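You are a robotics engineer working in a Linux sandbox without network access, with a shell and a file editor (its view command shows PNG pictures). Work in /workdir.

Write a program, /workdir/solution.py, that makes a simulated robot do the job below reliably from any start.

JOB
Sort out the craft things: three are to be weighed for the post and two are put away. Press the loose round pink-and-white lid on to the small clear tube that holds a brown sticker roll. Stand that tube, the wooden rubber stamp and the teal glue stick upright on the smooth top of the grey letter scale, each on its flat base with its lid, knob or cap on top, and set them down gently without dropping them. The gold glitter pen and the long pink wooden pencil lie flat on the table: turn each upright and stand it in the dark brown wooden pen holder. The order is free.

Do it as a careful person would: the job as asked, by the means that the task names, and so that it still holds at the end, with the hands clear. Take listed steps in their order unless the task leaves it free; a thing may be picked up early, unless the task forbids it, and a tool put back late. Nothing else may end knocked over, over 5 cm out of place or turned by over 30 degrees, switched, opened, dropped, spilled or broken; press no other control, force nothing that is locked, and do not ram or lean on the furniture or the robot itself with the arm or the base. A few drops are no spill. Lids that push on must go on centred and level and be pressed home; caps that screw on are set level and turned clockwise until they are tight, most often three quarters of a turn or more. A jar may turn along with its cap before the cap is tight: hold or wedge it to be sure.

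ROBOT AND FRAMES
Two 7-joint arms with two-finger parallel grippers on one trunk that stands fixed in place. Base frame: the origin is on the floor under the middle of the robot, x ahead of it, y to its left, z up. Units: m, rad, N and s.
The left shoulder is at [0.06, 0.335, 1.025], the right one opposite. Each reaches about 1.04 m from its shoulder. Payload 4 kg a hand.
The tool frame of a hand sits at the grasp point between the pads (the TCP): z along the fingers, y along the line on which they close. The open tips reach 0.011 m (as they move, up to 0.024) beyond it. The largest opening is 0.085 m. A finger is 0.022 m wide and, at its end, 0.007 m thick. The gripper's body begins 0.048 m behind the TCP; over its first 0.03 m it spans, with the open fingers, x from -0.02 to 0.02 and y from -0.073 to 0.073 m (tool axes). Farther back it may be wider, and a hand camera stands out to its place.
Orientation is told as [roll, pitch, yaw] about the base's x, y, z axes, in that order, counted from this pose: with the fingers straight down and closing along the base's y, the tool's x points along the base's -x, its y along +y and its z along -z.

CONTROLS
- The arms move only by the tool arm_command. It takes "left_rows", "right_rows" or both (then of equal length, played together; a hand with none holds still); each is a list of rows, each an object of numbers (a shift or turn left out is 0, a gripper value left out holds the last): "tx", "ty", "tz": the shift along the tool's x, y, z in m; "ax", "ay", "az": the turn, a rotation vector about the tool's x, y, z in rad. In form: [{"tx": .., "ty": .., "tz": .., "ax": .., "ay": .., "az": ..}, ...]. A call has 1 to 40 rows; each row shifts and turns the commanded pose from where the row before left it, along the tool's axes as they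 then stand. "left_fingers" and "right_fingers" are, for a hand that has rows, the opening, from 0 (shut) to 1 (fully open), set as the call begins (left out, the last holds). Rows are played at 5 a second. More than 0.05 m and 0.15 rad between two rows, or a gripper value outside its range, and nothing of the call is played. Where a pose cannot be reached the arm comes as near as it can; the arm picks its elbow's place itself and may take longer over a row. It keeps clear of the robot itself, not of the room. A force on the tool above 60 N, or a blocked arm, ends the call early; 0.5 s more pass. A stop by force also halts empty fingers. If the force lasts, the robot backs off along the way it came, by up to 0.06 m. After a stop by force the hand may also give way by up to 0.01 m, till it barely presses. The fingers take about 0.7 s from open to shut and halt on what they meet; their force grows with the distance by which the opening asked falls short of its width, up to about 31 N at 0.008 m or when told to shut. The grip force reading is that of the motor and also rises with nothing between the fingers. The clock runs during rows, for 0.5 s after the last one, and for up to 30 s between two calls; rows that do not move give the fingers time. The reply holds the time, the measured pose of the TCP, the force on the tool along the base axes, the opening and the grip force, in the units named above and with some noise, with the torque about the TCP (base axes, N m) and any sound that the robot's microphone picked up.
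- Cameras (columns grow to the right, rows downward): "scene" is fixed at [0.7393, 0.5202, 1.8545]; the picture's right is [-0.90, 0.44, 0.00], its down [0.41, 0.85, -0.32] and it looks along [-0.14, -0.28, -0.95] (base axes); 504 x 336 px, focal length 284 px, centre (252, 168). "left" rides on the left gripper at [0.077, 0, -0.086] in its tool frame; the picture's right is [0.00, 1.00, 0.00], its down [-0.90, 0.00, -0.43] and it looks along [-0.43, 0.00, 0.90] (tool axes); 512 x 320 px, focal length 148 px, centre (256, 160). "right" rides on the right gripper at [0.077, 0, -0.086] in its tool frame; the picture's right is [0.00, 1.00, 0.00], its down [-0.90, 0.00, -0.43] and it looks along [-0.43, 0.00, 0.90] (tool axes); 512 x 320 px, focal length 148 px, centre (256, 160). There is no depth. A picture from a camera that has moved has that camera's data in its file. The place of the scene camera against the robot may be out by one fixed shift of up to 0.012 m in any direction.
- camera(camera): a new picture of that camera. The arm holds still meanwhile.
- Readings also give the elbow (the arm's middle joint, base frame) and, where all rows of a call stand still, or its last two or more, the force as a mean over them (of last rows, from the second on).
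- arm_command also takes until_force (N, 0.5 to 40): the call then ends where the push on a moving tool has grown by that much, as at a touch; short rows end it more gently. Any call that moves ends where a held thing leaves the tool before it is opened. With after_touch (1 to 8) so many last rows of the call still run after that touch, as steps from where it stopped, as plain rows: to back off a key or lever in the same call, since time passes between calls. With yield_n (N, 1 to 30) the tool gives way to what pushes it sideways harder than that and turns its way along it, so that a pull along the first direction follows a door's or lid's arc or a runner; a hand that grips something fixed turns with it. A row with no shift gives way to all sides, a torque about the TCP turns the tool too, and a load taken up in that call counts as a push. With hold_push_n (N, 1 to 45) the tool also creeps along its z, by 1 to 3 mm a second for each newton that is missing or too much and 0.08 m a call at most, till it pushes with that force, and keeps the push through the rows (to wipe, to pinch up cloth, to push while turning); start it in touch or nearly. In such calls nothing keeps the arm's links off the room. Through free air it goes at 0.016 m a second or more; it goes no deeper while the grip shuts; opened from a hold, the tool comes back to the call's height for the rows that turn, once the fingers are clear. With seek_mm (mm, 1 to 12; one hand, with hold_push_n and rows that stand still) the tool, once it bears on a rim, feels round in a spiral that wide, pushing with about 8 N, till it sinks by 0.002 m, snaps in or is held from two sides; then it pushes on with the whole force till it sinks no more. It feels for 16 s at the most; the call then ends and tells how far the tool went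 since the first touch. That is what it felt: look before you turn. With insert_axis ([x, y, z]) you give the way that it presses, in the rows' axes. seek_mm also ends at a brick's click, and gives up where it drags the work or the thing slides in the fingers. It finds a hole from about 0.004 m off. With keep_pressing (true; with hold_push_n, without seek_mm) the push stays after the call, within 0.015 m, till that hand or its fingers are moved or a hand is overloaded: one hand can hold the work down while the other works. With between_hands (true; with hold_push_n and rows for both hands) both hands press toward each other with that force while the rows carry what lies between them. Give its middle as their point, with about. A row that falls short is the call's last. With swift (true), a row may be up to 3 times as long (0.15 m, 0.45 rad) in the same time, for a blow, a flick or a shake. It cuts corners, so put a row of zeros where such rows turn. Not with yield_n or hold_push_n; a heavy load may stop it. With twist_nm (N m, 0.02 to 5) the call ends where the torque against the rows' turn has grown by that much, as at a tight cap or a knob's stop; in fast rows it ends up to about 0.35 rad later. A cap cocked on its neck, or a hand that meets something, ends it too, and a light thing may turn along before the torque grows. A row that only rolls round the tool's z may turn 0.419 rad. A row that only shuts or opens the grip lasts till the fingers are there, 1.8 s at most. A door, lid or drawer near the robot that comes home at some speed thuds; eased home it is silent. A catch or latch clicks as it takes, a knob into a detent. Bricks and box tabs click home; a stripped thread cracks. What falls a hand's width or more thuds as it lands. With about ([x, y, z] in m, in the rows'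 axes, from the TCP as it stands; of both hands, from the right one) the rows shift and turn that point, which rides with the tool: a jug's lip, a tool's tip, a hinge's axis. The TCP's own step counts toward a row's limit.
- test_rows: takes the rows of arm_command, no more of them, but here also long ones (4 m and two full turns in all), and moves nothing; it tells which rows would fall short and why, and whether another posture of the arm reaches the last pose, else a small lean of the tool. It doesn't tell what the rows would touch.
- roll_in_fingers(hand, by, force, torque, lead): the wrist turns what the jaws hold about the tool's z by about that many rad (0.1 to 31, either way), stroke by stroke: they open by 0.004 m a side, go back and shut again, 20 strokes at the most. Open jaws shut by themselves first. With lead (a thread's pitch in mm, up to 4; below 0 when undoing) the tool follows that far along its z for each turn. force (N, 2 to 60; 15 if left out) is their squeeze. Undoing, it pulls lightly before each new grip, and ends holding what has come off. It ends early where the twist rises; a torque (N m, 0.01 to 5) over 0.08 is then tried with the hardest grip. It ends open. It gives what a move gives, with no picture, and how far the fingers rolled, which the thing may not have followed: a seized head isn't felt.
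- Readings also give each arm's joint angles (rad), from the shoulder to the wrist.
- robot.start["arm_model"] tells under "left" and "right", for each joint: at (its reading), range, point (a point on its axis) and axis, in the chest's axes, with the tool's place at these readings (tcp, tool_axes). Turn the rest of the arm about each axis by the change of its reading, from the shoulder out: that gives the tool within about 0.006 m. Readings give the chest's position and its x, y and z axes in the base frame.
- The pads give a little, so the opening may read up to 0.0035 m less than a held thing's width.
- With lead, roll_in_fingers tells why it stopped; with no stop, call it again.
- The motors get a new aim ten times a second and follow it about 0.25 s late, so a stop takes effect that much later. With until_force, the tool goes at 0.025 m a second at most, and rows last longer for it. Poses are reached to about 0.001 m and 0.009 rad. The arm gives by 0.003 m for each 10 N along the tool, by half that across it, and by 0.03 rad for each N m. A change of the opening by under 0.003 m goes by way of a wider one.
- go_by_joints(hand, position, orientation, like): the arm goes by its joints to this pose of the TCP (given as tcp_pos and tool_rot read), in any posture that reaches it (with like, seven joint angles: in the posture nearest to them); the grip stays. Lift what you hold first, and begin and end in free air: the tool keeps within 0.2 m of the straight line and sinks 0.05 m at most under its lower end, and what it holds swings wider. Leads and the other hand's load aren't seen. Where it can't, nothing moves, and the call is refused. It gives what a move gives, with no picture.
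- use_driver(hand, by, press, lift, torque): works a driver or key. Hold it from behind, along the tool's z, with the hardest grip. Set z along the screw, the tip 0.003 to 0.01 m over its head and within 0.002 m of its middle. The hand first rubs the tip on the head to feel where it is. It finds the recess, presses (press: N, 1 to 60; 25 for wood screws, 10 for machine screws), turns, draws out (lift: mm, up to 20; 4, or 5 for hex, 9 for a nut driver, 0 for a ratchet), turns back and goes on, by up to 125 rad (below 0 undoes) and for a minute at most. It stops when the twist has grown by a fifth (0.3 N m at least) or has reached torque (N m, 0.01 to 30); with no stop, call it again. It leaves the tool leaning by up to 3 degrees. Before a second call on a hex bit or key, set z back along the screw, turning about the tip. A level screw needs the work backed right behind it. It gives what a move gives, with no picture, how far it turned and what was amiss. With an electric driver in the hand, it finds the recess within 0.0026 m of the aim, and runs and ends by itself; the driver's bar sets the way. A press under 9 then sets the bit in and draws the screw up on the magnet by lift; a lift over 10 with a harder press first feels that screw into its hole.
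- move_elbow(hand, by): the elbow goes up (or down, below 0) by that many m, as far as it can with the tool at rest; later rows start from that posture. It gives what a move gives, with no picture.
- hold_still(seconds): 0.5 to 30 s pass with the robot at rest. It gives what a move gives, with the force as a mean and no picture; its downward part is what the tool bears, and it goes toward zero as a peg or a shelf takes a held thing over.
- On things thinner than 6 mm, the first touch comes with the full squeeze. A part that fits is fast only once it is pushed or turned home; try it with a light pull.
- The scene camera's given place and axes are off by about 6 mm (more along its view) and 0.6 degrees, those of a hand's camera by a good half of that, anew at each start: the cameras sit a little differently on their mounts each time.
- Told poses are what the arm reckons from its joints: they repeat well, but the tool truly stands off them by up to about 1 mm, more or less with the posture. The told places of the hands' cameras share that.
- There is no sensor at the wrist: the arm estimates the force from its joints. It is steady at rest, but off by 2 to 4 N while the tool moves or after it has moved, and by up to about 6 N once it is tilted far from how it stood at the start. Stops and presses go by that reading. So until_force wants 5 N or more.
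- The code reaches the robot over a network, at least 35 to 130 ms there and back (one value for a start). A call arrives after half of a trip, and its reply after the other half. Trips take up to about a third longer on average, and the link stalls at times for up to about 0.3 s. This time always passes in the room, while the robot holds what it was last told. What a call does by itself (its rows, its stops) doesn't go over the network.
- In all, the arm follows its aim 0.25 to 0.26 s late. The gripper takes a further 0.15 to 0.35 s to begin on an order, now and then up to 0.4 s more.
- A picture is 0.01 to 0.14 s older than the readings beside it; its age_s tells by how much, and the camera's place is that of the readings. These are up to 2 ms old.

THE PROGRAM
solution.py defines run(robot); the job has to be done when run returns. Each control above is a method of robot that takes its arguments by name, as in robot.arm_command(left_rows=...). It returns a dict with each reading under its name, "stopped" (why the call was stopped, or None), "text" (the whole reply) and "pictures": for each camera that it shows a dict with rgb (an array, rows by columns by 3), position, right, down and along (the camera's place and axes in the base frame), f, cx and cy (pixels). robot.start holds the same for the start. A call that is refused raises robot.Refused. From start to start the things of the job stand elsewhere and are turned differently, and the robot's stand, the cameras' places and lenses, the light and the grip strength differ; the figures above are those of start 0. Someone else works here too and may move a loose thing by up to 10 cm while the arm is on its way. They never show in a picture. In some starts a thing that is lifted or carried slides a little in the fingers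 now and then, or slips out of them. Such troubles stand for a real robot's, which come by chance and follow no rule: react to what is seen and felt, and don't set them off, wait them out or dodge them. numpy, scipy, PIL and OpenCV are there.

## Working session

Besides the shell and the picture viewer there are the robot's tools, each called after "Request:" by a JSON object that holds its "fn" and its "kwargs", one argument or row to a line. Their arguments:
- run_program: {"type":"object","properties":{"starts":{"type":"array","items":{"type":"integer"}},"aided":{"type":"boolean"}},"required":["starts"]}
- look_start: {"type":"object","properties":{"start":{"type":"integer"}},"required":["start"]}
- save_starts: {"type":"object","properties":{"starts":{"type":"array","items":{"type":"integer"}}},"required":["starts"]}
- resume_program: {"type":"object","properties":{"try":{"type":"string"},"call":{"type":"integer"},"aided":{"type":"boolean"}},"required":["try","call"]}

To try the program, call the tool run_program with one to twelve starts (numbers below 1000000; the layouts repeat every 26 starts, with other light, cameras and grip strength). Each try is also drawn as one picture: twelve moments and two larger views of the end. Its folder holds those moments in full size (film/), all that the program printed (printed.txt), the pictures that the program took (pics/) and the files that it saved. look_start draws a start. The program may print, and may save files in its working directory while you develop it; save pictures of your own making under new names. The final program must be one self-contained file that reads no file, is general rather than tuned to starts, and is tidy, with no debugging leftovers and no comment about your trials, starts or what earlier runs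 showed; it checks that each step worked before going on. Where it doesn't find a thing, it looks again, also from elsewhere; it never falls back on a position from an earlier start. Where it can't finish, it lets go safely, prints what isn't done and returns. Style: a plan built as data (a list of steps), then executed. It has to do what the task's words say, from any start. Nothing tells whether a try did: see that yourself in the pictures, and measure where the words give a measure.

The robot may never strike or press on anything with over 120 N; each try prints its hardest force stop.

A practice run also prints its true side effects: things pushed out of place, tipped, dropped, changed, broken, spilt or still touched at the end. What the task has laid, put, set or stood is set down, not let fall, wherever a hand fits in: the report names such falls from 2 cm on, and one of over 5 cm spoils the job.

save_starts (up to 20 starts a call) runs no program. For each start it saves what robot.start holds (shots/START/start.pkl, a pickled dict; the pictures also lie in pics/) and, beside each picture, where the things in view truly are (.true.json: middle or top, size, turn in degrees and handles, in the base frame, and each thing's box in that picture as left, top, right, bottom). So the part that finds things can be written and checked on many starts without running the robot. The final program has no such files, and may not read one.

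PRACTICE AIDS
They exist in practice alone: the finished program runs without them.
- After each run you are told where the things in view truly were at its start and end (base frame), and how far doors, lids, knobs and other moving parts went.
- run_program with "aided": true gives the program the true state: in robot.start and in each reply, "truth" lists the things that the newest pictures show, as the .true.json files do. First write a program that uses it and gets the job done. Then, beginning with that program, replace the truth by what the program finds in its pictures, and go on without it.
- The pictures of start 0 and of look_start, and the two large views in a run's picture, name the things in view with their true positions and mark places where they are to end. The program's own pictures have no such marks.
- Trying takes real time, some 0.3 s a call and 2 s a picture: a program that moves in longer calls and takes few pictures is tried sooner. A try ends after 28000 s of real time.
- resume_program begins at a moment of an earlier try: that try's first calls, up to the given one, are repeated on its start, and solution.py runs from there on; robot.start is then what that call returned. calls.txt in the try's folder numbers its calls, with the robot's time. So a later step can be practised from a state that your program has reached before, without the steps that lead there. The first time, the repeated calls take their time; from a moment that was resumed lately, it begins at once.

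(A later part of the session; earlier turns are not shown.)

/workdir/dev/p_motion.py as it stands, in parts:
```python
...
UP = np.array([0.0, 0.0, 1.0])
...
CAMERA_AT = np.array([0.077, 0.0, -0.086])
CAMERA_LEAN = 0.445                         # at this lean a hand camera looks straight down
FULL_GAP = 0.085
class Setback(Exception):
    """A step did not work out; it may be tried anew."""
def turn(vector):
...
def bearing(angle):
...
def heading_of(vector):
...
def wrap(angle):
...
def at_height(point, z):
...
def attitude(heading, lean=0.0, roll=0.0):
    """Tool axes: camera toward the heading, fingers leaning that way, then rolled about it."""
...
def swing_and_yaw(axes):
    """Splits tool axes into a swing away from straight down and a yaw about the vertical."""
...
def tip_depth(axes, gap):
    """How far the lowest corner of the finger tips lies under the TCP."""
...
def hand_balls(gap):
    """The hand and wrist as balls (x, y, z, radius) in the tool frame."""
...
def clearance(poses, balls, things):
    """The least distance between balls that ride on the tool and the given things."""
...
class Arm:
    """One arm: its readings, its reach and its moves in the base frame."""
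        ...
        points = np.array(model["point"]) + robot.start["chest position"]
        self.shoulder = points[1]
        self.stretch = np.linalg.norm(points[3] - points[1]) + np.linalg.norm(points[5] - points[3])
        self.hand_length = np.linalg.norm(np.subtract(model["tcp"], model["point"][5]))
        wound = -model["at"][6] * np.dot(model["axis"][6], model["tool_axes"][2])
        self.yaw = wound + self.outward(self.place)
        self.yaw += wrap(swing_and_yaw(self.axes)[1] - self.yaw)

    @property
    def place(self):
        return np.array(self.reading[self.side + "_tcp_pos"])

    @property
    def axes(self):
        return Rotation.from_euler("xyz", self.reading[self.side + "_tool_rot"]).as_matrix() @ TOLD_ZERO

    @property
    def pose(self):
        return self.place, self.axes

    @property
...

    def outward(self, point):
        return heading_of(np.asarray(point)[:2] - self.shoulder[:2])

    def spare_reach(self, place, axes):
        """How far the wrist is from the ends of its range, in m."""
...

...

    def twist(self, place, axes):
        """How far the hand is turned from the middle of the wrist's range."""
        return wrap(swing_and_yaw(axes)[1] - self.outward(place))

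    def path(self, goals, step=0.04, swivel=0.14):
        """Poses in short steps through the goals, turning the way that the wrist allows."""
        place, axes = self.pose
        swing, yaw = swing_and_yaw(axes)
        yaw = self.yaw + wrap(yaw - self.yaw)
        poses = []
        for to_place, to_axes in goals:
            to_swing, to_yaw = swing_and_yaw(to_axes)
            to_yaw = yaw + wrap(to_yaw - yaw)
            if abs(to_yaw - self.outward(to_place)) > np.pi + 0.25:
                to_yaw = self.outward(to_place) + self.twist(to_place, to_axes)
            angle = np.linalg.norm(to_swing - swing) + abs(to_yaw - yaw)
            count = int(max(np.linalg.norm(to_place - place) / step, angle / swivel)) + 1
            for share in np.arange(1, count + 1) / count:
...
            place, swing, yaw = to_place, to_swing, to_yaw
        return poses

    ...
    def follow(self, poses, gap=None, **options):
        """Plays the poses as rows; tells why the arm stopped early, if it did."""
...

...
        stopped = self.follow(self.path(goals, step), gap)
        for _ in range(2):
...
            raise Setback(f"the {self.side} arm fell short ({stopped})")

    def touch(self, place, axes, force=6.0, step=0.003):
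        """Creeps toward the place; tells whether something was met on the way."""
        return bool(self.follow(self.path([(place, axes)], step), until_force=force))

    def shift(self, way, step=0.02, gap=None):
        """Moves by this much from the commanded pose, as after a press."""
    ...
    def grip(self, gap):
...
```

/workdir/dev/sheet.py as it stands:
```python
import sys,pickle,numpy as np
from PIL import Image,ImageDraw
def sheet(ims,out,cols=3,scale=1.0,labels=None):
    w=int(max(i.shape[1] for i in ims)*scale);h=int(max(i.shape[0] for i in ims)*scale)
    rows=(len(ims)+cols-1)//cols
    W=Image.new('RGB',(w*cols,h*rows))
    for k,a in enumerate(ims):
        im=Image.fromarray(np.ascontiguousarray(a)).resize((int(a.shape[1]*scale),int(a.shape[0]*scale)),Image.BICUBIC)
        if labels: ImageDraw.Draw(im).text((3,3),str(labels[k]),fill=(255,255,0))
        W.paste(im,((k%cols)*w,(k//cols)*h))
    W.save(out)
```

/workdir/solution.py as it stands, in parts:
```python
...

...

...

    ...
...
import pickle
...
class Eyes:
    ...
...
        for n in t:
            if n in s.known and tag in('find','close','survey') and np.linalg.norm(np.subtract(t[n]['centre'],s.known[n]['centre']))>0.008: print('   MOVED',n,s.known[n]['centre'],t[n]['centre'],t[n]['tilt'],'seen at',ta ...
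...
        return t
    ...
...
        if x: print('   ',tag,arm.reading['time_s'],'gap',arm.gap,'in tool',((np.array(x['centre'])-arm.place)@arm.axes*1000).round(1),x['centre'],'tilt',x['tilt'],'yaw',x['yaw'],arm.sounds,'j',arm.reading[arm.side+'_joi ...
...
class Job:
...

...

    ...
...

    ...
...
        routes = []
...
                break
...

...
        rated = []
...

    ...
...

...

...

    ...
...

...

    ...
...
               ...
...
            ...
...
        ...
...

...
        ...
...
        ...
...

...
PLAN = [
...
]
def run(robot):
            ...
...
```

```bash
cd /workdir
python3 - <<'E'
s=open('dev/p_motion.py').read()
a=s.index('    def move(self, *goals'); b=s.index('    def touch(self')
s=s[:a]+'''    def move(self, *goals, step=0.04, gap=None, within=0.003):
        """Goes through the goals, and takes out what error is left at the last."""
        stopped = self.follow(self.path(goals, step), gap)
        for _ in range(2):
            if not stopped and np.linalg.norm(self.place - goals[-1][0]) > within:
                stopped = self.follow(self.path(goals[-1:], step))
        off = Rotation.from_matrix(self.axes.T @ goals[-1][1]).magnitude()
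        if stopped or np.linalg.norm(self.place - goals[-1][0]) > 0.006 or off > 0.04:
            raise Setback(f"the {self.side} arm fell short ({stopped})")

'''+s[b:]
s=s.replace('''                poses.append((place + share * (to_place - place),
                              turn(swing + share * (to_swing - swing))
                              @ attitude(yaw + share * (to_yaw - yaw))))
''','''                axes = turn(swing + share * (to_swing - swing)) @ attitude(yaw + share * (to_yaw - yaw))
                poses.append((self.within_reach(place + share * (to_place - place), axes), axes))
''')
s=s.replace('''    def twist(self''','''    def within_reach(self, place, axes):
        """The place, shifted toward or away from the shoulder if the arm needs that."""
        arm = place - self.hand_length * axes[:, 2] - self.shoulder
        span = np.clip(np.linalg.norm(arm), 0.26, self.stretch - 0.01)
        level = np.sqrt(max(span ** 2 - arm[2] ** 2, 0.01))
        return place + (level - np.linalg.norm(arm[:2])) * bearing(heading_of(arm))

    def twist(self''')
s=s.replace('''    def outward(self''','''    @property
    def sounds(self):
        return " ".join(line for line in self.reading["text"].splitlines() if line.startswith("heard"))

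    def outward(self''')
open('dev/p_motion.py','w').write(s)
E
cat > dev/p_head.py <<'E'
"""Sorts out the craft things: two go into the pen holder, three on to the letter scale."""

from dataclasses import dataclass, replace
from itertools import product

import cv2
import numpy as np
from scipy import ndimage
from scipy.optimize import least_squares, minimize
from scipy.spatial.transform import Rotation

E
cat > dev/p_things.py <<'E'
# ---------------------------------------------------------------- things

TABLE = 0.75
SCALE_TOP = TABLE + 0.018
HOLDER_RIM, HOLDER_FLOOR = TABLE + 0.079, TABLE + 0.003
TUBE_HEIGHT, LID_HEIGHT = 0.052, 0.007
PAN_AHEAD = 0.018                           # of the scale's middle, away from the display
RODS = {"glitter pen": (0.137, 0.011), "pencil": (0.194, 0.007)}      # length, thickness

# Upright things: the width and the height over their foot at which they are gripped.
GRIPS = {"lid": (0.034, 0.0035), "tube": (0.033, 0.032), "stamp": (0.028, 0.06), "glue stick": (0.024, 0.066)}

# Room that a thing takes, as blocks: middle (x, y), half sizes (x, y), rounding, height.
BLOCKS = {
    "scale": [(0, 0, 0.1, 0.075, 0.01, 0.018)],
    "holder": [(0, 0, 0.019, 0.039, 0, 0.079)],
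    "pens in holder": [(0.019, -0.018, 0.014, 0.018, 0.004, 0.155)],
    "tube": [(0, 0, 0, 0, 0.017, 0.059)],
    "lid": [(0, 0, 0, 0, 0.017, 0.007)],
    "stamp": [(0, 0, 0.031, 0.015, 0, 0.022), (0, 0, 0, 0, 0.015, 0.078)],
    "glue stick": [(0, 0, 0, 0, 0.0125, 0.097)],
    "glitter pen": [(0, 0, 0.063, 0, 0.006, 0.012)],
    "pencil": [(0, 0, 0.094, 0, 0.004, 0.008)],
}


@dataclass
class Thing:
    """Where a thing is: the middle of its foot, and the heading of its own x axis."""
    name: str
    place: np.ndarray
    yaw: float = 0.0
    blocks: list = None

    def point(self, x, y, z=0.0):
        return self.place + turn(self.yaw * UP) @ [x, y, z]

    def distance(self, points):
        local = (points - self.place) @ turn(self.yaw * UP)
        least = np.full(len(points), np.inf)
        for x, y, half_x, half_y, rounding, height in self.blocks or BLOCKS[self.name]:
            aside = np.linalg.norm(np.maximum(np.abs(local[:, :2] - [x, y]) - [half_x, half_y], 0), axis=1)
            least = np.minimum(least, np.hypot(np.maximum(aside - rounding, 0), np.maximum(local[:, 2] - height, 0)))
        return least

    def balls(self):
        """Balls (x, y, z, radius) in the base frame that fill the thing."""
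        balls = []
        for x, y, half_x, half_y, rounding, height in self.blocks or BLOCKS[self.name]:
            radius = half_y + rounding
            length = max(half_x - half_y, 0)
            for along in np.linspace(-length, length, int(length / 0.008) + 1):
                for z in np.linspace(min(radius, height / 2), max(height - radius, height / 2), int(height / 0.02) + 1):
                    balls.append([*self.point(x + along, y, z), radius])
        return np.array(balls)


E
cat > dev/p_job.py <<'E'
# ---------------------------------------------------------------- the job

SAFE_HEIGHT = 0.90          # a TCP this high passes over all that stands on the table or the scale
LIFT = 0.03                 # upright things are carried this far over the table


class Job:
    """What is known of the things, and the skills that the plan is made of."""

    def __init__(self, robot):
        self.robot = robot
        self.arms = {side: Arm(robot, side) for side in ("left", "right")}
        self.eyes = Eyes(robot)
        self.things = {}
        self.load = None        # balls in the tool frame that fill what is being carried

    # ------------------------------------------------------------ getting about

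    def others(self, *names):
        return [thing for name, thing in self.things.items() if name not in names]

    def body(self, gap):
        return hand_balls(gap) if self.load is None else np.vstack([hand_balls(gap), self.load])

    def take_arm(self, side):
        """The arm of this side, with the other one out of its way."""
        self.park(self.arms["left" if side == "right" else "right"])
        return self.arms[side]

    def park(self, arm):
        place = np.array([0.36, np.copysign(0.52, arm.shoulder[1]), 1.02])
        if np.linalg.norm(arm.place - place) > 0.02:
            self.travel(arm, (place, attitude(arm.outward(place))), gap=FULL_GAP)

    def travel(self, arm, goal, *skip, floor=SAFE_HEIGHT, gap=None, step=0.04, via=()):
        """Goes to the goal by the lowest way that keeps clear of the things."""
        body, things = self.body(max(arm.gap, gap or 0)), self.others(*skip)
        wanted = min(0.015, clearance([arm.pose], body, things), clearance([goal], body, things)) - 0.002
        routes = []
        for height in np.arange(floor, 1.12, 0.02):
            stops = [(at_height(place, max(place[2], height)), axes) for place, axes in (arm.pose, *via, goal)]
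            route = stops[arm.place[2] > height - 0.003:] + [goal] * int(goal[0][2] < height)
            routes.append((clearance(arm.path(route, 0.015, 0.1), body, things), route))
            if routes[-1][0] >= wanted:
                break
        arm.move(*max(routes, key=lambda item: item[0])[1], step=step, gap=gap)

    def best_pose(self, arm, choices, gap, *skip, rise=0.03):
        """Of (cost, place, axes, ...) choices, the cheapest that is in reach and has room."""
        body, things = self.body(gap), self.others(*skip)
        rated = []
        for choice in choices:
            cost, place, axes = choice[:3]
            if min(arm.spare_reach(place, axes), arm.spare_reach(place + rise * UP, axes)) >= 0:
                room = clearance([(place + z * UP, axes) for z in (0, 0.015, 0.035, 0.07)], body, things)
                rated.append((cost + 150 * max(0.012 - room, 0) + 20 * (room < 0.001), choice))
        if not rated:
            raise Setback(f"the {arm.side} arm does not reach there")
        return min(rated, key=lambda item: item[0])[1][1:]

    # ------------------------------------------------------------ looking

    def survey(self):
        """Finds all things roughly, in the scene camera's picture."""
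        for arm in self.arms.values():
            self.park(arm)
        self.things.update(self.eyes.survey())

    def hover_over(self, arm, point, lowest=1.01):
        """Puts the hand's camera straight over the point, as low as there is room."""
        choices = []
        for height, offset in product(np.arange(lowest, 1.2, 0.02), (0, -0.4, 0.4)):
            axes = attitude(arm.outward(point) + offset, CAMERA_LEAN)
            place = arm.within_reach(at_height(point, height) - axes @ CAMERA_AT, axes)
            place -= 0.006 * bearing(arm.outward(place))
            choices.append((10 * height + abs(offset), place, axes))
        self.travel(arm, self.best_pose(arm, choices, FULL_GAP, rise=0), gap=FULL_GAP)

    def locate(self, arm, name):
        """Finds a thing with the hand's camera straight over it."""
        for _ in range(3):
            expected = self.things[name].place
            self.hover_over(arm, expected)
            found = self.eyes.find(arm.side, name, expected, 0.14)
            if found is None:
                raise Setback(f"the {name} is not where it was seen")
            self.things[name] = found
            if np.linalg.norm((found.place - expected)[:2]) < 0.035:
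                return found
        raise Setback(f"the {name} keeps moving")

    # ------------------------------------------------------------ picking up

    def upright_grips(self, arm, thing):
        width, height = GRIPS[thing.name]
        flat = height < 0.01
        for offset, lean in product(np.linspace(-1.5, 1.5, 11), (0.1, 0.2, 0.3, 0.45) if flat else (0.3, 0.45, 0.65)):
            axes = attitude(arm.outward(thing.place) + offset, lean)
            if flat:
                place = thing.place + (tip_depth(axes, width) + 0.001) * UP
                place[:2] -= 0.016 * axes[:2, 2]
            else:
                place = thing.point(0, 0, height) - 0.006 * axes[:, 2]
            yield 0.5 * abs(offset) + 3 * abs(lean - (0.1 if flat else 0.45)), place, axes

    def rod_grips(self, arm, thing):
        length, width = RODS[thing.name]
        for end, lean, roll, inset in product((0, np.pi), (0, 0.15, 0.3), (0, -0.1, 0.1, -0.2, 0.2), (0.032, 0.045)):
            axes = attitude(thing.yaw + end, -lean, roll)
            point = thing.place + (length / 2 - inset) * bearing(thing.yaw + end) + width / 2 * UP
            height = TABLE + tip_depth(axes, width + 0.006) + 0.0005
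            place = point + axes[:, 2] * (height - point[2]) / axes[2, 2]
            yield 0.3 * abs(arm.twist(place, axes)) + 3 * lean + 6 * abs(roll) + 20 * inset, place, axes

    def pick(self, arm, name):
        """Grips the thing, having looked at it from close by; gives it as it was gripped."""
        width = RODS[name][1] if name in RODS else GRIPS[name][0]
        grips = self.rod_grips if name in RODS else self.upright_grips
        opening = width + 0.022
        thing = self.locate(arm, name)
        place, axes = self.best_pose(arm, grips(arm, thing), opening, name)
        rise = 0.03 if name in RODS or name == "lid" else 0.06
        self.travel(arm, (arm.within_reach(place + rise * UP, axes), axes), gap=opening)
        close = self.eyes.find(arm.side, name, thing.place, 0.02, thing)
        if close is None:
            raise Setback(f"the {name} is no longer under the hand")
        self.things[name] = close
        swivel = turn(wrap(2 * (close.yaw - thing.yaw)) / 2 * UP) if name in RODS else np.eye(3)
        place, axes = close.place + swivel @ (place - thing.place), swivel @ axes
        arm.move((place + rise / 2 * UP, axes), (place + 0.004 * UP, axes), step=0.015, within=0.0015)
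        arm.move((place, axes), within=0.001)
        if abs(arm.grip(0) - width) > 0.005:
            raise Setback(f"the fingers did not close on the {name}")
        self.held_gap = arm.gap
        balls = close.balls()
        self.load = np.c_[(balls[:, :3] - arm.place) @ arm.axes, balls[:, 3]]
        self.eyes.note(arm, name, "gripped")
        return close

    def check_grip(self, arm, name):
        self.eyes.note(arm, name, "check")
        if arm.gap < self.held_gap - 0.004:
            self.load = None
            raise Setback(f"the {name} slipped out of the fingers")

    def let_go(self, arm, by):
        arm.grip(arm.gap + by)
        self.load = None

    # ------------------------------------------------------------ skills

    def stow(self, name, slot):
        """Turns a pen or pencil upright and stands it in the holder."""
        holder = self.locate(self.take_arm("right"), "holder")
        self.things["pens in holder"] = replace(holder, name="pens in holder")
        arm = self.take_arm("left" if self.things[name].place[1] > 0 else "right")
        rod = self.pick(arm, name)
        length, width = RODS[name]
        place, axes = arm.pose
        down = bearing(rod.yaw) * -np.sign(bearing(rod.yaw) @ axes[:, 0])
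        tip = (rod.place + width / 2 * UP + length / 2 * down - place) @ axes * [1, 0, 1]
        pitch = np.arcsin(down @ axes[:, 2])
        arm.move((arm.within_reach(place + 0.03 * UP, axes), axes), step=0.01)
        self.check_grip(arm, name)

        tilt = turn(0.12 * bearing(holder.yaw + np.pi / 2))
        way = tilt @ -UP
        mouth = holder.point(0.001, slot, HOLDER_RIM - TABLE)
        foot = mouth + way * (HOLDER_FLOOR - HOLDER_RIM) / way[2]
        choices = []
        for offset in np.linspace(-0.9, 0.9, 13):
            axes = tilt @ attitude(holder.yaw + offset, np.pi / 2 - pitch)
            choices.append((abs(offset) + 2 * abs(arm.twist(foot, axes)), foot - axes @ tip, axes))
        load, self.load = self.load, None
        place, axes = self.best_pose(arm, choices, width + 0.01, name, rise=0.1)
        self.load = load
        above = mouth - 0.025 * way - axes @ tip
        ahead = bearing(heading_of(axes[:, 2]))
        turning = arm.place + np.clip(0.62 - arm.place[0], 0, 0.1) * bearing(0)
        via = [(at_height(turning, SAFE_HEIGHT), attitude(arm.outward(turning), -pitch)),
               (at_height(above - 0.05 * ahead, above[2]), attitude(arm.outward(above), np.pi / 2 - pitch))]
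        self.travel(arm, (above - 0.03 * ahead, axes), name, via=via, step=0.03)
        self.check_grip(arm, name)
        arm.move((above, axes), step=0.015, within=0.001)
        self.eyes.note(arm, name, "above")
        arm.touch(place - 0.012 * way, axes, step=0.005)
        if (place - arm.place) @ way < 0.02:
            arm.touch(place + 0.008 * way, axes, step=0.002)
        print("   short by", round((place - arm.place) @ way, 4), arm.reading["stopped"] is not None)
        self.check_grip(arm, name)
        if (place - arm.place) @ way > 0.025:
            raise Setback(f"the {name} did not go into the holder")
        self.let_go(arm, 0.01)
        self.things[name] = Thing(name, holder.place, holder.yaw, [(0.012 + length / 12, slot, length / 12, 0.004, 0.005, length)])
        arm.move((arm.place - 0.04 * ahead, axes), step=0.015)
        self.eyes.note(arm, name, "released")
        arm.move((at_height(arm.place, 1.0), attitude(arm.outward(arm.place), np.pi / 2 - pitch)))

    def close_tube(self):
        """Presses the lid on to the tube."""
        arm = self.take_arm("right")
        tube = self.locate(arm, "tube")
        lid = self.pick(arm, "lid")
        place, axes = arm.pose
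        held = (lid.place - place) @ axes * [1, 0, 1]
        arm.move((place + 0.02 * UP, axes), step=0.01)
        self.check_grip(arm, "lid")
        seat = tube.point(0, 0, TUBE_HEIGHT) - axes @ held
        self.travel(arm, (seat + 0.02 * UP, axes), "lid", floor=seat[2] + 0.02, step=0.03)
        self.check_grip(arm, "lid")
        arm.move((seat + 0.005 * UP, axes), step=0.01, within=0.0006)
        arm.touch(seat - 0.012 * UP, axes, force=18, step=0.001)
        print("   press", arm.sounds, arm.place - seat)
        snapped = "snap" in arm.sounds
        self.eyes.note(arm, "lid", "pressed")
        if not snapped:
            raise Setback("the lid did not snap on")
        self.let_go(arm, 0.02)
        del self.things["lid"]
        arm.move((arm.place + 0.03 * UP, axes))

    def weigh(self, name, spot):
        """Stands an upright thing on the scale's pan."""
        arm = self.take_arm("left" if self.things[name].place[1] > self.things["scale"].place[1] else "right")
        scale = self.locate(arm, "scale")
        thing = self.pick(arm, name)
        place, axes = arm.pose
        held = (thing.place - place) @ axes * [1, 0, 1]
        arm.move((place + LIFT * UP, axes), step=0.01)
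        self.check_grip(arm, name)
        foot = scale.point(PAN_AHEAD + spot[0], spot[1], SCALE_TOP - TABLE)
        choices = []
        for offset in np.linspace(-1.2, 1.2, 9):
            turned = turn((arm.outward(foot) + offset - swing_and_yaw(axes)[1]) * UP) @ axes
            choices.append((abs(offset), foot - turned @ held, turned))
        goal, turned = self.best_pose(arm, choices, arm.gap + 0.02, name, "scale")
        self.travel(arm, (goal + 0.012 * UP, turned), name, "scale", floor=place[2] + LIFT, step=0.025)
        self.check_grip(arm, name)
        touched = arm.touch(goal - 0.008 * UP, turned, force=5, step=0.0015)
        print("   touched", touched, arm.place - goal)
        self.check_grip(arm, name)
        self.let_go(arm, 0.02)
        self.things[name] = replace(thing, place=foot, yaw=thing.yaw + heading_of((turned @ axes.T)[:, 0]))
        arm.move((arm.place + 0.06 * UP, turned), step=0.015)
        self.eyes.note(arm, name, "released")

    def recover(self):
        for arm in self.arms.values():
            self.load = None
            if arm.gap < 0.08:
                arm.grip(arm.gap + 0.02)
                arm.shift(0.05 * UP)
        self.survey()


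PLAN = [
    ("stand the glitter pen in the holder", Job.stow, ("glitter pen", 0.026)),
    ("stand the pencil in the holder", Job.stow, ("pencil", 0.013)),
    ("press the lid on to the tube", Job.close_tube, ()),
    ("stand the tube on the scale", Job.weigh, ("tube", (0.0, -0.042))),
    ("stand the stamp on the scale", Job.weigh, ("stamp", (0.028, 0.022))),
    ("stand the glue stick on the scale", Job.weigh, ("glue stick", (-0.038, 0.03))),
]


def run(robot):
    job = Job(robot)
    job.survey()
    for words, skill, arguments in PLAN:
        for _ in range(3):
            try:
                print(words)
                skill(job, *arguments)
                break
            except Setback as setback:
                print(f"{words}: {setback}")
                job.recover()
    job.survey()
E
cat > dev/p_eyes_truth.py <<'E'
import pickle
NAMES={'sticker tube':'tube','sticker tube lid':'lid','rubber stamp':'stamp','glue stick':'glue stick','glitter pen':'glitter pen','pencil':'pencil','letter scale':'scale','pen holder':'holder'}
def true_things(r):
    t=r['truth']; t=t['things'] if isinstance(t,dict) else t
    return {NAMES[x['name']]:x for x in t if 'centre' in x and x['name'] in NAMES}
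def as_thing(n,x):
    return Thing(n,np.array([*x['centre'][:2],x['foot_top_z'][0]]),np.radians(x['yaw']+(90 if n in('scale','holder') else 0)))
class Eyes:
    def __init__(s,robot): s.robot=robot; s.log=[]; s.known={}; s.n=0; s.known.update(true_things(robot.start))
    def shot(s,cam,tag,name=None):
        r=s.robot.camera(camera=cam); t=true_things(r)
        for n in t:
            if n in s.known and tag in('find','close','survey') and np.linalg.norm(np.subtract(t[n]['centre'],s.known[n]['centre']))>0.008: print('   MOVED',n,s.known[n]['centre'],t[n]['centre'],t[n]['tilt'],'seen at',tag,name)
        s.known.update(t)
        pickle.dump(dict(cam=cam,tag=tag,name=name,pic=r['pictures'][cam],truth=dict(s.known),seen=list(t)),open(f'shot{s.n:03d}.pkl','wb')); s.n+=1
        return t
    def survey(s):
        s.shot('scene','survey')
        return {n:as_thing(n,x) for n,x in s.known.items() if not (n in RODS and x['tilt']>40 ) and not (n=='lid' and x['centre'][2]>0.79)}
    def find(s,cam,name,near,radius,like=None):
        s.shot(cam,'find' if like is None else 'close',name); t=as_thing(name,s.known[name])
        return t if np.linalg.norm((t.place-near)[:2])<radius else None
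    def note(s,arm,name,tag):
        t=s.shot(arm.side,tag,name); x=t.get(name)
        if x: print('   ',tag,arm.reading['time_s'],'gap',arm.gap,'in tool',((np.array(x['centre'])-arm.place)@arm.axes*1000).round(1),x['centre'],'tilt',x['tilt'],'yaw',x['yaw'],arm.sounds,'j',arm.reading[arm.side+'_joint angles'][3:])
        else: print('   ',tag,arm.reading['time_s'],'gap',arm.gap,'unseen',arm.sounds)
E
cat dev/p_head.py dev/p_motion.py dev/p_things.py dev/p_eyes_truth.py dev/p_job.py > solution.py; python3 -c "import solution"
```

```text
(no output)
```

Request:
{"fn": "run_program", "kwargs": {
  "starts": [1],
  "aided": true
}}

```text
start 1: the program crashed; ended at 0 s after 0 calls; force stops 0; side effects: none; picture: runs/006_start1/film.png
truly, at the start (base frame, m): sticker tube middle [0.7, -0.17, 0.776], turned -90.0 degrees; rubber stamp middle [0.676, 0.149, 0.789], turned -133.0 degrees; letter scale pan top [0.748, 0.0, 0.768], turned -90.0 degrees; glue stick middle [0.772, 0.278, 0.798], turned 64.0 degrees; glitter pen middle [0.756, -0.464, 0.756], turned -134.0 degrees; pen holder top [0.78, -0.3, 0.753], turned -90.0 degrees; pencil middle [0.581, 0.458, 0.754], turned -88.0 degrees; sticker roll middle [0.7, -0.17, 0.776], turned -90.0 degrees; letter scale tare button middle [0.644, -0.055, 0.769], slid to -0.0 (shut 0.0, open 0.002); book charm pen middle [0.788, -0.31, 0.828], turned -160.0 degrees; gel pen middle [0.79, -0.333, 0.824], turned 170.0 degrees; pen holder middle [0.78, -0.3, 0.789], turned -90.0 degrees; sticker tube lid middle [0.8, -0.17, 0.753], turned -90.0 degrees; letter scale middle [0.73, 0.0, 0.759], turned -90.0 degrees
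truly, at the end (base frame, m): sticker tube middle [0.7, -0.17, 0.776], turned -90.0 degrees; rubber stamp middle [0.676, 0.149, 0.789], turned -133.0 degrees; letter scale pan top [0.748, 0.0, 0.768], turned -90.0 degrees; glue stick middle [0.772, 0.278, 0.798], turned 64.0 degrees; glitter pen middle [0.756, -0.464, 0.756], turned -134.0 degrees; pen holder top [0.78, -0.3, 0.753], turned -90.0 degrees; pencil middle [0.581, 0.458, 0.754], turned -88.0 degrees; sticker roll middle [0.7, -0.17, 0.776], turned -90.0 degrees; letter scale tare button middle [0.644, -0.055, 0.769], slid to -0.0 (shut 0.0, open 0.002); book charm pen middle [0.788, -0.31, 0.828], turned -160.0 degrees; gel pen middle [0.79, -0.333, 0.824], turned 170.0 degrees; pen holder middle [0.78, -0.3, 0.789], turned -90.0 degrees; sticker tube lid middle [0.8, -0.17, 0.753], turned -90.0 degrees; letter scale middle [0.73, 0.0, 0.759], turned -90.0 degrees
truly, parts that move: letter scale tare button slides from 0 (shut) to 2 (open) mm: -0 at the start, -0 to -0 on the way, -0 at the end
Traceback (most recent call last):
  File "solution.py", line 569, in run
    job.survey()
    ~~~~~~~~~~^^
  File "solution.py", line 367, in survey
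    self.park(arm)
    ~~~~~~~~~^^^^^
  File "solution.py", line 334, in park
    self.travel(arm, (place, attitude(arm.outward(place))), gap=FULL_GAP)
    ~~~~~~~~~~~^^^^^^^^^^^^^^^^^^^^^^^^^^^^^^^^^^^^^^^^^^^^^^^^^^^^^^^^^^
  File "solution.py", line 343, in travel
    route = stops[arm.place[2] > height - 0.003:] + [goal] * int(goal[0][2] < height)
            ~~~~~^^^^^^^^^^^^^^^^^^^^^^^^^^^^^^^^
TypeError: slice indices must be integers or None or have an __index__ method
```

```bash
cd /workdir; d=$(ls -d runs/* | tail -1); echo $d; cat $d/printed.txt | head -32
```

```text
runs/006_start1
Traceback (most recent call last):
  File "solution.py", line 569, in run
    job.survey()
    ~~~~~~~~~~^^
  File "solution.py", line 367, in survey
    self.park(arm)
    ~~~~~~~~~^^^^^
  File "solution.py", line 334, in park
    self.travel(arm, (place, attitude(arm.outward(place))), gap=FULL_GAP)
    ~~~~~~~~~~~^^^^^^^^^^^^^^^^^^^^^^^^^^^^^^^^^^^^^^^^^^^^^^^^^^^^^^^^^^
  File "solution.py", line 343, in travel
    route = stops[arm.place[2] > height - 0.003:] + [goal] * int(goal[0][2] < height)
            ~~~~~^^^^^^^^^^^^^^^^^^^^^^^^^^^^^^^^
TypeError: slice indices must be integers or None or have an __index__ method
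```

```bash
cd /workdir; sed -i 's/route = stops\[arm.place\[2\] > height - 0.003:\]/route = stops[int(arm.place[2] > height - 0.003):]/' dev/p_job.py
cat > dev/mock.py <<'E'
"""Kinematic mock: no physics; only to catch program errors and to count rows."""
import sys,os,pickle,json,numpy as np,tempfile,time
from scipy.spatial.transform import Rotation as Rot
sys.path.insert(0,'/workdir/dev'); from tab import things
Z=np.diag([-1.,1,-1])
class Robot:
    class Refused(Exception): pass
    def __init__(s,n):
        os.chdir('/workdir'); s.start=pickle.load(open(f'shots/{n}/start.pkl','rb')); T=things(n)
        sc=np.array(T['letter scale']['centre'])
        T.setdefault('sticker tube lid',dict(name='sticker tube lid',centre=[sc[0]+.07,sc[1]-.17,.753],yaw=0,tilt=0,foot_top_z=[.75,.757]))
        T.setdefault('pen holder',dict(name='pen holder',centre=[sc[0]+.05,sc[1]-.3,.789],yaw=-90,tilt=0,foot_top_z=[.75,.829]))
        s.T=list(T.values()); s.start['truth']=s.T; s.st=dict(s.start); s.calls=0; s.pics=0; os.chdir(tempfile.mkdtemp())
    def camera(s,camera): s.pics+=1; return dict(truth=s.T,pictures=s.start['pictures'])
    def arm_command(s,**k):
        s.calls+=1; st=dict(s.st); st['stopped']=None; st['text']='heard: snap'
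        for h in('left','right'):
            rows=k.get(h+'_rows')
            if not rows: continue
            assert len(rows)<=40
            p=np.array(st[h+'_tcp_pos']);R=Rot.from_euler('xyz',st[h+'_tool_rot']).as_matrix()@Z
            for r in rows:
                t=np.array([r.get(c,0) for c in('tx','ty','tz')]);a=np.array([r.get(c,0) for c in('ax','ay','az')])
                assert np.linalg.norm(t)<=.05 and np.linalg.norm(a)<=.15
                p=p+R@t;R=R@Rot.from_rotvec(a).as_matrix()
            st[h+'_tcp_pos']=list(p);st[h+'_tool_rot']=list(Rot.from_matrix(R@Z).as_euler('xyz')); st['time_s']=round(st['time_s']+len(rows)*.2+.6,1)
            if h+'_fingers' in k:
                g=k[h+'_fingers']*.085
                if g==0:
                    tip=p+R[:,2]*.015
                    def d(t):
                        v=tip[:2]-t['centre'][:2]
                        if t['name'] in('pencil','glitter pen'):
                            u=np.array([np.cos(np.radians(t['yaw'])),np.sin(np.radians(t['yaw']))]); v=v-u*np.clip(v@u,-.08,.08)
                        return np.linalg.norm(v)
                    W={'pencil':.007,'glitter pen':.011,'sticker tube':.033,'sticker tube lid':.034,'glue stick':.024,'rubber stamp':.028}
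                    g=W[min([t for t in s.T if t['name'] in W],key=d)['name']]
                st[h+'_finger_gap']=g
        s.st=st; return st
if __name__=='__main__':
    sys.path.insert(0,'/workdir'); import solution,io,contextlib
    for n in map(int,sys.argv[1:]):
        r=Robot(n); b=io.StringIO(); t=time.time()
        with contextlib.redirect_stdout(b): solution.run(r)
        print(n,r.st['time_s'],r.calls,r.pics,'cpu',round(time.time()-t,1),[l for l in b.getvalue().splitlines() if ': ' in l and not l.startswith(' ')])
E
cat dev/p_head.py dev/p_motion.py dev/p_things.py dev/p_eyes_truth.py dev/p_job.py > solution.py; python3 dev/mock.py $(seq 0 25) 2>&1 | cut -c1-250 | tail -30
```

```text
/workdir/solution.py:189: UserWarning: Gimbal lock detected. Setting third angle to zero since it is not possible to uniquely determine all angles.
  stopped = self.play(rows, gap, **options)
0 175.0 80 51 cpu 0.4 []
1 177.2 80 51 cpu 0.4 []
2 166.8 79 51 cpu 0.4 []
3 170.2 79 51 cpu 0.5 []
4 177.2 80 51 cpu 0.5 []
5 171.0 79 51 cpu 0.5 []
6 171.2 79 51 cpu 0.4 []
7 167.0 79 51 cpu 0.6 []
8 174.8 80 51 cpu 0.5 []
9 173.2 79 51 cpu 0.5 []
10 173.6 80 51 cpu 0.5 []
11 169.6 79 51 cpu 0.5 []
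12 174.0 79 51 cpu 0.4 []
13 169.6 79 51 cpu 0.4 []
14 175.0 79 51 cpu 0.4 []
15 177.2 80 51 cpu 0.5 []
16 176.4 80 51 cpu 0.4 []
17 171.4 79 51 cpu 0.5 []
18 170.2 79 51 cpu 0.5 []
19 174.0 79 51 cpu 0.5 []
20 173.8 80 51 cpu 0.5 []
21 180.6 80 51 cpu 0.5 []
22 168.0 79 51 cpu 0.5 []
23 182.4 80 51 cpu 0.4 []
24 184.6 81 51 cpu 0.5 []
25 174.8 80 51 cpu 0.5 []
```

```bash
cd /workdir; sed -i 's|np.pi / 2 - pitch))\]|1.4 - pitch))]|; s|np.pi / 2 - pitch)))$|1.4 - pitch)))|' dev/p_job.py; grep -n "pitch" dev/p_job.py; cat dev/p_head.py dev/p_motion.py dev/p_things.py dev/p_eyes_truth.py dev/p_job.py > solution.py
```

```text
162:        pitch = np.arcsin(down @ axes[:, 2])
172:            axes = tilt @ attitude(holder.yaw + offset, np.pi / 2 - pitch)
180:        via = [(at_height(turning, SAFE_HEIGHT), attitude(arm.outward(turning), -pitch)),
181:               (at_height(above - 0.05 * ahead, above[2]), attitude(arm.outward(above), 1.4 - pitch))]
197:        arm.move((at_height(arm.place, 1.0), attitude(arm.outward(arm.place), 1.4 - pitch)))
```

Request:
{"fn": "run_program", "kwargs": {
  "starts": [1],
  "aided": true
}}

```text
start 1: the program ran to its end; ended at 221 s after 152 calls; force stops 0; side effects: none; picture: runs/007_start1/film.png
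truly, at the start (base frame, m): sticker tube middle [0.7, -0.17, 0.776], turned -90.0 degrees; rubber stamp middle [0.676, 0.149, 0.789], turned -133.0 degrees; letter scale pan top [0.748, 0.0, 0.768], turned -90.0 degrees; glue stick middle [0.772, 0.278, 0.798], turned 64.0 degrees; glitter pen middle [0.756, -0.464, 0.756], turned -134.0 degrees; pen holder top [0.78, -0.3, 0.753], turned -90.0 degrees; pencil middle [0.581, 0.458, 0.754], turned -88.0 degrees; sticker roll middle [0.7, -0.17, 0.776], turned -90.0 degrees; letter scale tare button middle [0.644, -0.055, 0.769], slid to -0.0 (shut 0.0, open 0.002); book charm pen middle [0.788, -0.31, 0.828], turned -160.0 degrees; gel pen middle [0.79, -0.333, 0.824], turned 170.0 degrees; pen holder middle [0.78, -0.3, 0.789], turned -90.0 degrees; sticker tube lid middle [0.8, -0.17, 0.753], turned -90.0 degrees; letter scale middle [0.73, 0.0, 0.759], turned -90.0 degrees
truly, at the end (base frame, m): sticker tube middle [0.749, -0.042, 0.794], turned -81.0 degrees; rubber stamp middle [0.777, 0.022, 0.807], turned -139.0 degrees; letter scale pan top [0.748, 0.0, 0.768], turned -90.0 degrees; glue stick middle [0.711, 0.029, 0.816], turned 44.0 degrees; glitter pen middle [0.79, -0.269, 0.831], turned 18.0 degrees; pen holder top [0.78, -0.3, 0.753], turned -90.0 degrees; pencil middle [0.798, -0.286, 0.846], turned 179.0 degrees
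truly, parts that move: letter scale tare button slides from 0 (shut) to 2 (open) mm: -0 at the start, -0 to -0 on the way, -0 at the end; stapler arm turns from 0 (shut) to 9 (open) degrees: -0 at the start, -0 to -0 on the way, -0 at the end; top pedestal drawer slides from 0 (shut) to 455 (open) mm: 0 at the start, 0 to 0 on the way, 0 at the end
66, 1.096, 0.037]
    check 131.8 gap 0.0337 in tool [-1.6 -0.4 22.6] [0.699, -0.169, 0.826] tilt 1 yaw -90.0  j [1.199, -0.047, 0.892, 0.005]
   press heard: snap [ 0.00225661  0.00040358 -0.0002986 ]
    pressed 136.8 gap 0.0337 in tool [-1.4 -0.6 22.4] [0.702, -0.169, 0.805] tilt 0 yaw -90.0 heard: snap j [1.232, -0.049, 0.819, 0.007]
stand the tube on the scale
    gripped 153.0 gap 0.0337 in tool [-2.7 -0.1 11.5] [0.702, -0.169, 0.776] tilt 0 yaw -90.0  j [1.56, -0.035, 0.284, 0.047]
    check 154.4 gap 0.0337 in tool [-2.8 -0.1 11.2] [0.702, -0.169, 0.807] tilt 0 yaw -90.0  j [1.546, -0.033, 0.351, 0.044]
    check 157.0 gap 0.0337 in tool [-2.9 -0.1 11.6] [0.748, -0.042, 0.806] tilt 0 yaw -82.0  j [1.182, -0.012, 0.552, 0.017]
   touched True [ 1.29986512e-03 -5.22248965e-04  1.00000000e-04]
    check 160.4 gap 0.0337 in tool [-2.8 -0.5 11.6] [0.749, -0.042, 0.794] tilt 0 yaw -82.0  j [1.178, -0.016, 0.538, 0.023]
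    released 164.8 gap 0.0536 in tool [-26.9  -0.2  64.7] [0.749, -0.042, 0.794] tilt 0 yaw -81.0  j [1.138, -0.009, 0.658, 0.014]
stand the stamp on the scale
    gripped 184.4 gap 0.0311 in tool [-10.2  -0.5  25.2] [0.676, 0.15, 0.789] tilt 0 yaw -132.0  j [1.628, 0.522, 0.318, -0.438]
    check 185.8 gap 0.0311 in tool [-10.3  -0.8  25.1] [0.676, 0.15, 0.819] tilt 0 yaw -132.0  j [1.609, 0.497, 0.389, -0.407]
    check 188.6 gap 0.0311 in tool [-9.7 -0.7 25.2] [0.777, 0.023, 0.819] tilt 0 yaw -140.0  j [0.986, 0.459, 0.726, -0.239]
   touched True [3.50939638e-04 2.32836554e-05 9.87252011e-05]
    check 191.8 gap 0.0311 in tool [-9.3 -0.  25.7] [0.777, 0.022, 0.807] tilt 0 yaw -140.0  j [0.983, 0.459, 0.719, -0.241]
    released 196.4 gap 0.0511 in tool [-34.4  -0.   79. ] [0.777, 0.022, 0.807] tilt 0 yaw -139.0  j [0.922, 0.429, 0.84, -0.206]
stand the glue stick on the scale
    gripped 205.9 gap 0.0248 in tool [-7.8  0.1 20.9] [0.772, 0.278, 0.799] tilt 0 yaw 64.0  j [1.325, 0.4, 0.497, -0.279]
    check 207.5 gap 0.0248 in tool [-8.3  0.2 21.9] [0.772, 0.278, 0.829] tilt 0 yaw 64.0  j [1.304, 0.382, 0.562, -0.26]
    check 210.6 gap 0.0248 in tool [-7.5 -0.6 21.1] [0.711, 0.03, 0.827] tilt 0 yaw 44.0  j [1.292, 0.457, 0.574, -0.316]
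   touched True [ 0.00038786 -0.00049231  0.00010039]
    check 213.7 gap 0.0248 in tool [-7.6 -0.6 21.1] [0.711, 0.03, 0.817] tilt 0 yaw 44.0  j [1.302, 0.454, 0.548, -0.314]
    released 217.1 gap 0.0455 in tool [-33.4   0.3  76.5] [0.711, 0.029, 0.816] tilt 0 yaw 44.0  j [1.236, 0.417, 0.693, -0.269]
```

```bash
cd /workdir; d=$(ls -d runs/* | tail -1); echo $d; cat $d/printed.txt | head -32 | cut -c1-220
```

```text
runs/007_start1
stand the glitter pen in the holder
    gripped 27.5 gap 0.0104 in tool [-37.2  -0.1  18.8] [0.756, -0.464, 0.756] tilt 0 yaw -134.0  j [0.698, -0.255, 1.276, -2.007]
    check 29.0 gap 0.0104 in tool [-37.1  -0.2  18.9] [0.756, -0.464, 0.786] tilt 0 yaw -134.0  j [0.672, -0.251, 1.333, -2.012]
    check 36.8 gap 0.0104 in tool [-36.9   0.   18.1] [0.761, -0.274, 0.921] tilt 83 yaw 0.0  j [2.066, -0.152, -1.279, 0.257]
    above 38.1 gap 0.0104 in tool [-37.3  -0.4  17.9] [0.791, -0.273, 0.922] tilt 83 yaw 1.0  j [1.965, -0.154, -1.182, 0.267]
   short by 0.0063 True
    check 44.5 gap 0.0104 in tool [-36.7   0.2  17.8] [0.78, -0.274, 0.828] tilt 83 yaw -1.0 heard: click j [1.944, -0.086, -1.408, 0.237]
    released 47.6 gap 0.0203 in tool [-27.1  -1.   68.1] [0.79, -0.273, 0.831] tilt 80 yaw 4.0  j [2.075, -0.094, -1.525, 0.227]
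stand the pencil in the holder
   MOVED pencil [0.581, 0.458, 0.754] [0.593, 0.4, 0.753] 29 seen at close pencil
stand the pencil in the holder: the pencil is no longer under the hand
   MOVED pencil [0.593, 0.4, 0.753] [0.598, 0.369, 0.753] 30 seen at survey None
stand the pencil in the holder
    gripped 84.2 gap 0.0076 in tool [-64.8  -0.2  21.9] [0.598, 0.369, 0.753] tilt 30 yaw -88.0  j [1.48, -0.236, 0.827, -1.232]
    check 85.6 gap 0.0076 in tool [-64.7  -0.4  21. ] [0.598, 0.369, 0.784] tilt 30 yaw -88.0  j [1.464, -0.225, 0.892, -1.241]
    check 95.2 gap 0.0076 in tool [-65.8  -0.2  20.5] [0.775, -0.261, 0.95] tilt 84 yaw -179.0  j [1.141, 0.546, -0.443, 0.059]
    above 97.2 gap 0.0076 in tool [-65.7   0.   21.8] [0.794, -0.286, 0.95] tilt 83 yaw -180.0  j [0.991, 0.579, -0.36, 0.033]
   short by 0.0007 False
    check 104.5 gap 0.0076 in tool [-65.    0.4  20.5] [0.783, -0.286, 0.85] tilt 84 yaw -179.0  j [1.011, 0.588, -0.538, 0.075]
    released 109.1 gap 0.0173 in tool [-64.3 -11.9  70.8] [0.798, -0.286, 0.846] tilt 73 yaw 179.0  j [1.211, 0.522, -0.641, 0.138]
press the lid on to the tube
    gripped 128.5 gap 0.0337 in tool [-1.1  0.3 21.7] [0.8, -0.171, 0.754] tilt 0 yaw -90.0  j [0.677, -0.068, 1.061, 0.038]
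    check 129.8 gap 0.0337 in tool [-1.  -0.7 21.4] [0.8, -0.17, 0.774] tilt 0 yaw -90.0  j [0.665, -0.066, 1.096, 0.037]
    check 131.8 gap 0.0337 in tool [-1.6 -0.4 22.6] [0.699, -0.169, 0.826] tilt 1 yaw -90.0  j [1.199, -0.047, 0.892, 0.005]
   press heard: snap [ 0.00225661  0.00040358 -0.0002986 ]
    pressed 136.8 gap 0.0337 in tool [-1.4 -0.6 22.4] [0.702, -0.169, 0.805] tilt 0 yaw -90.0 heard: snap j [1.232, -0.049, 0.819, 0.007]
stand the tube on the scale
    gripped 153.0 gap 0.0337 in tool [-2.7 -0.1 11.5] [0.702, -0.169, 0.776] tilt 0 yaw -90.0  j [1.56, -0.035, 0.284, 0.047]
    check 154.4 gap 0.0337 in tool [-2.8 -0.1 11.2] [0.702, -0.169, 0.807] tilt 0 yaw -90.0  j [1.546, -0.033, 0.351, 0.044]
    check 157.0 gap 0.0337 in tool [-2.9 -0.1 11.6] [0.748, -0.042, 0.806] tilt 0 yaw -82.0  j [1.182, -0.012, 0.552, 0.017]
   touched True [ 1.29986512e-03 -5.22248965e-04  1.00000000e-04]
    check 160.4 gap 0.0337 in tool [-2.8 -0.5 11.6] [0.749, -0.042, 0.794] tilt 0 yaw -82.0  j [1.178, -0.016, 0.538, 0.023]
```

```bash
cd /workdir; python3 -c "
import sys,glob;sys.path.insert(0,'dev')
from sheet import *
S=[pickle.load(open(f,'rb')) for f in sorted(glob.glob('runs/007_start1/shot*.pkl'))]
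print([(i,s['tag'],s['name']) for i,s in enumerate(S)][:24])
ims=[S[i]['pic']['rgb'][y:y+200,156:356] for i,y in [(2,60),(3,80),(4,80),(7,80),(8,80),(9,80),(10,50),(16,80)]]
sheet(ims,'dev/v.png',4,2.0)
im=Image.open('runs/007_start1/film.png'); print(im.size)
"
```

```text
[(0, 'survey', None), (1, 'find', 'holder'), (2, 'find', 'glitter pen'), (3, 'close', 'glitter pen'), (4, 'gripped', 'glitter pen'), (5, 'check', 'glitter pen'), (6, 'check', 'glitter pen'), (7, 'above', 'glitter pen'), (8, 'check', 'glitter pen'), (9, 'released', 'glitter pen'), (10, 'find', 'holder'), (11, 'find', 'pencil'), (12, 'close', 'pencil'), (13, 'survey', None), (14, 'find', 'holder'), (15, 'find', 'pencil'), (16, 'close', 'pencil'), (17, 'gripped', 'pencil'), (18, 'check', 'pencil'), (19, 'check', 'pencil'), (20, 'above', 'pencil'), (21, 'check', 'pencil'), (22, 'released', 'pencil'), (23, 'find', 'tube')]
(1280, 1000)
```

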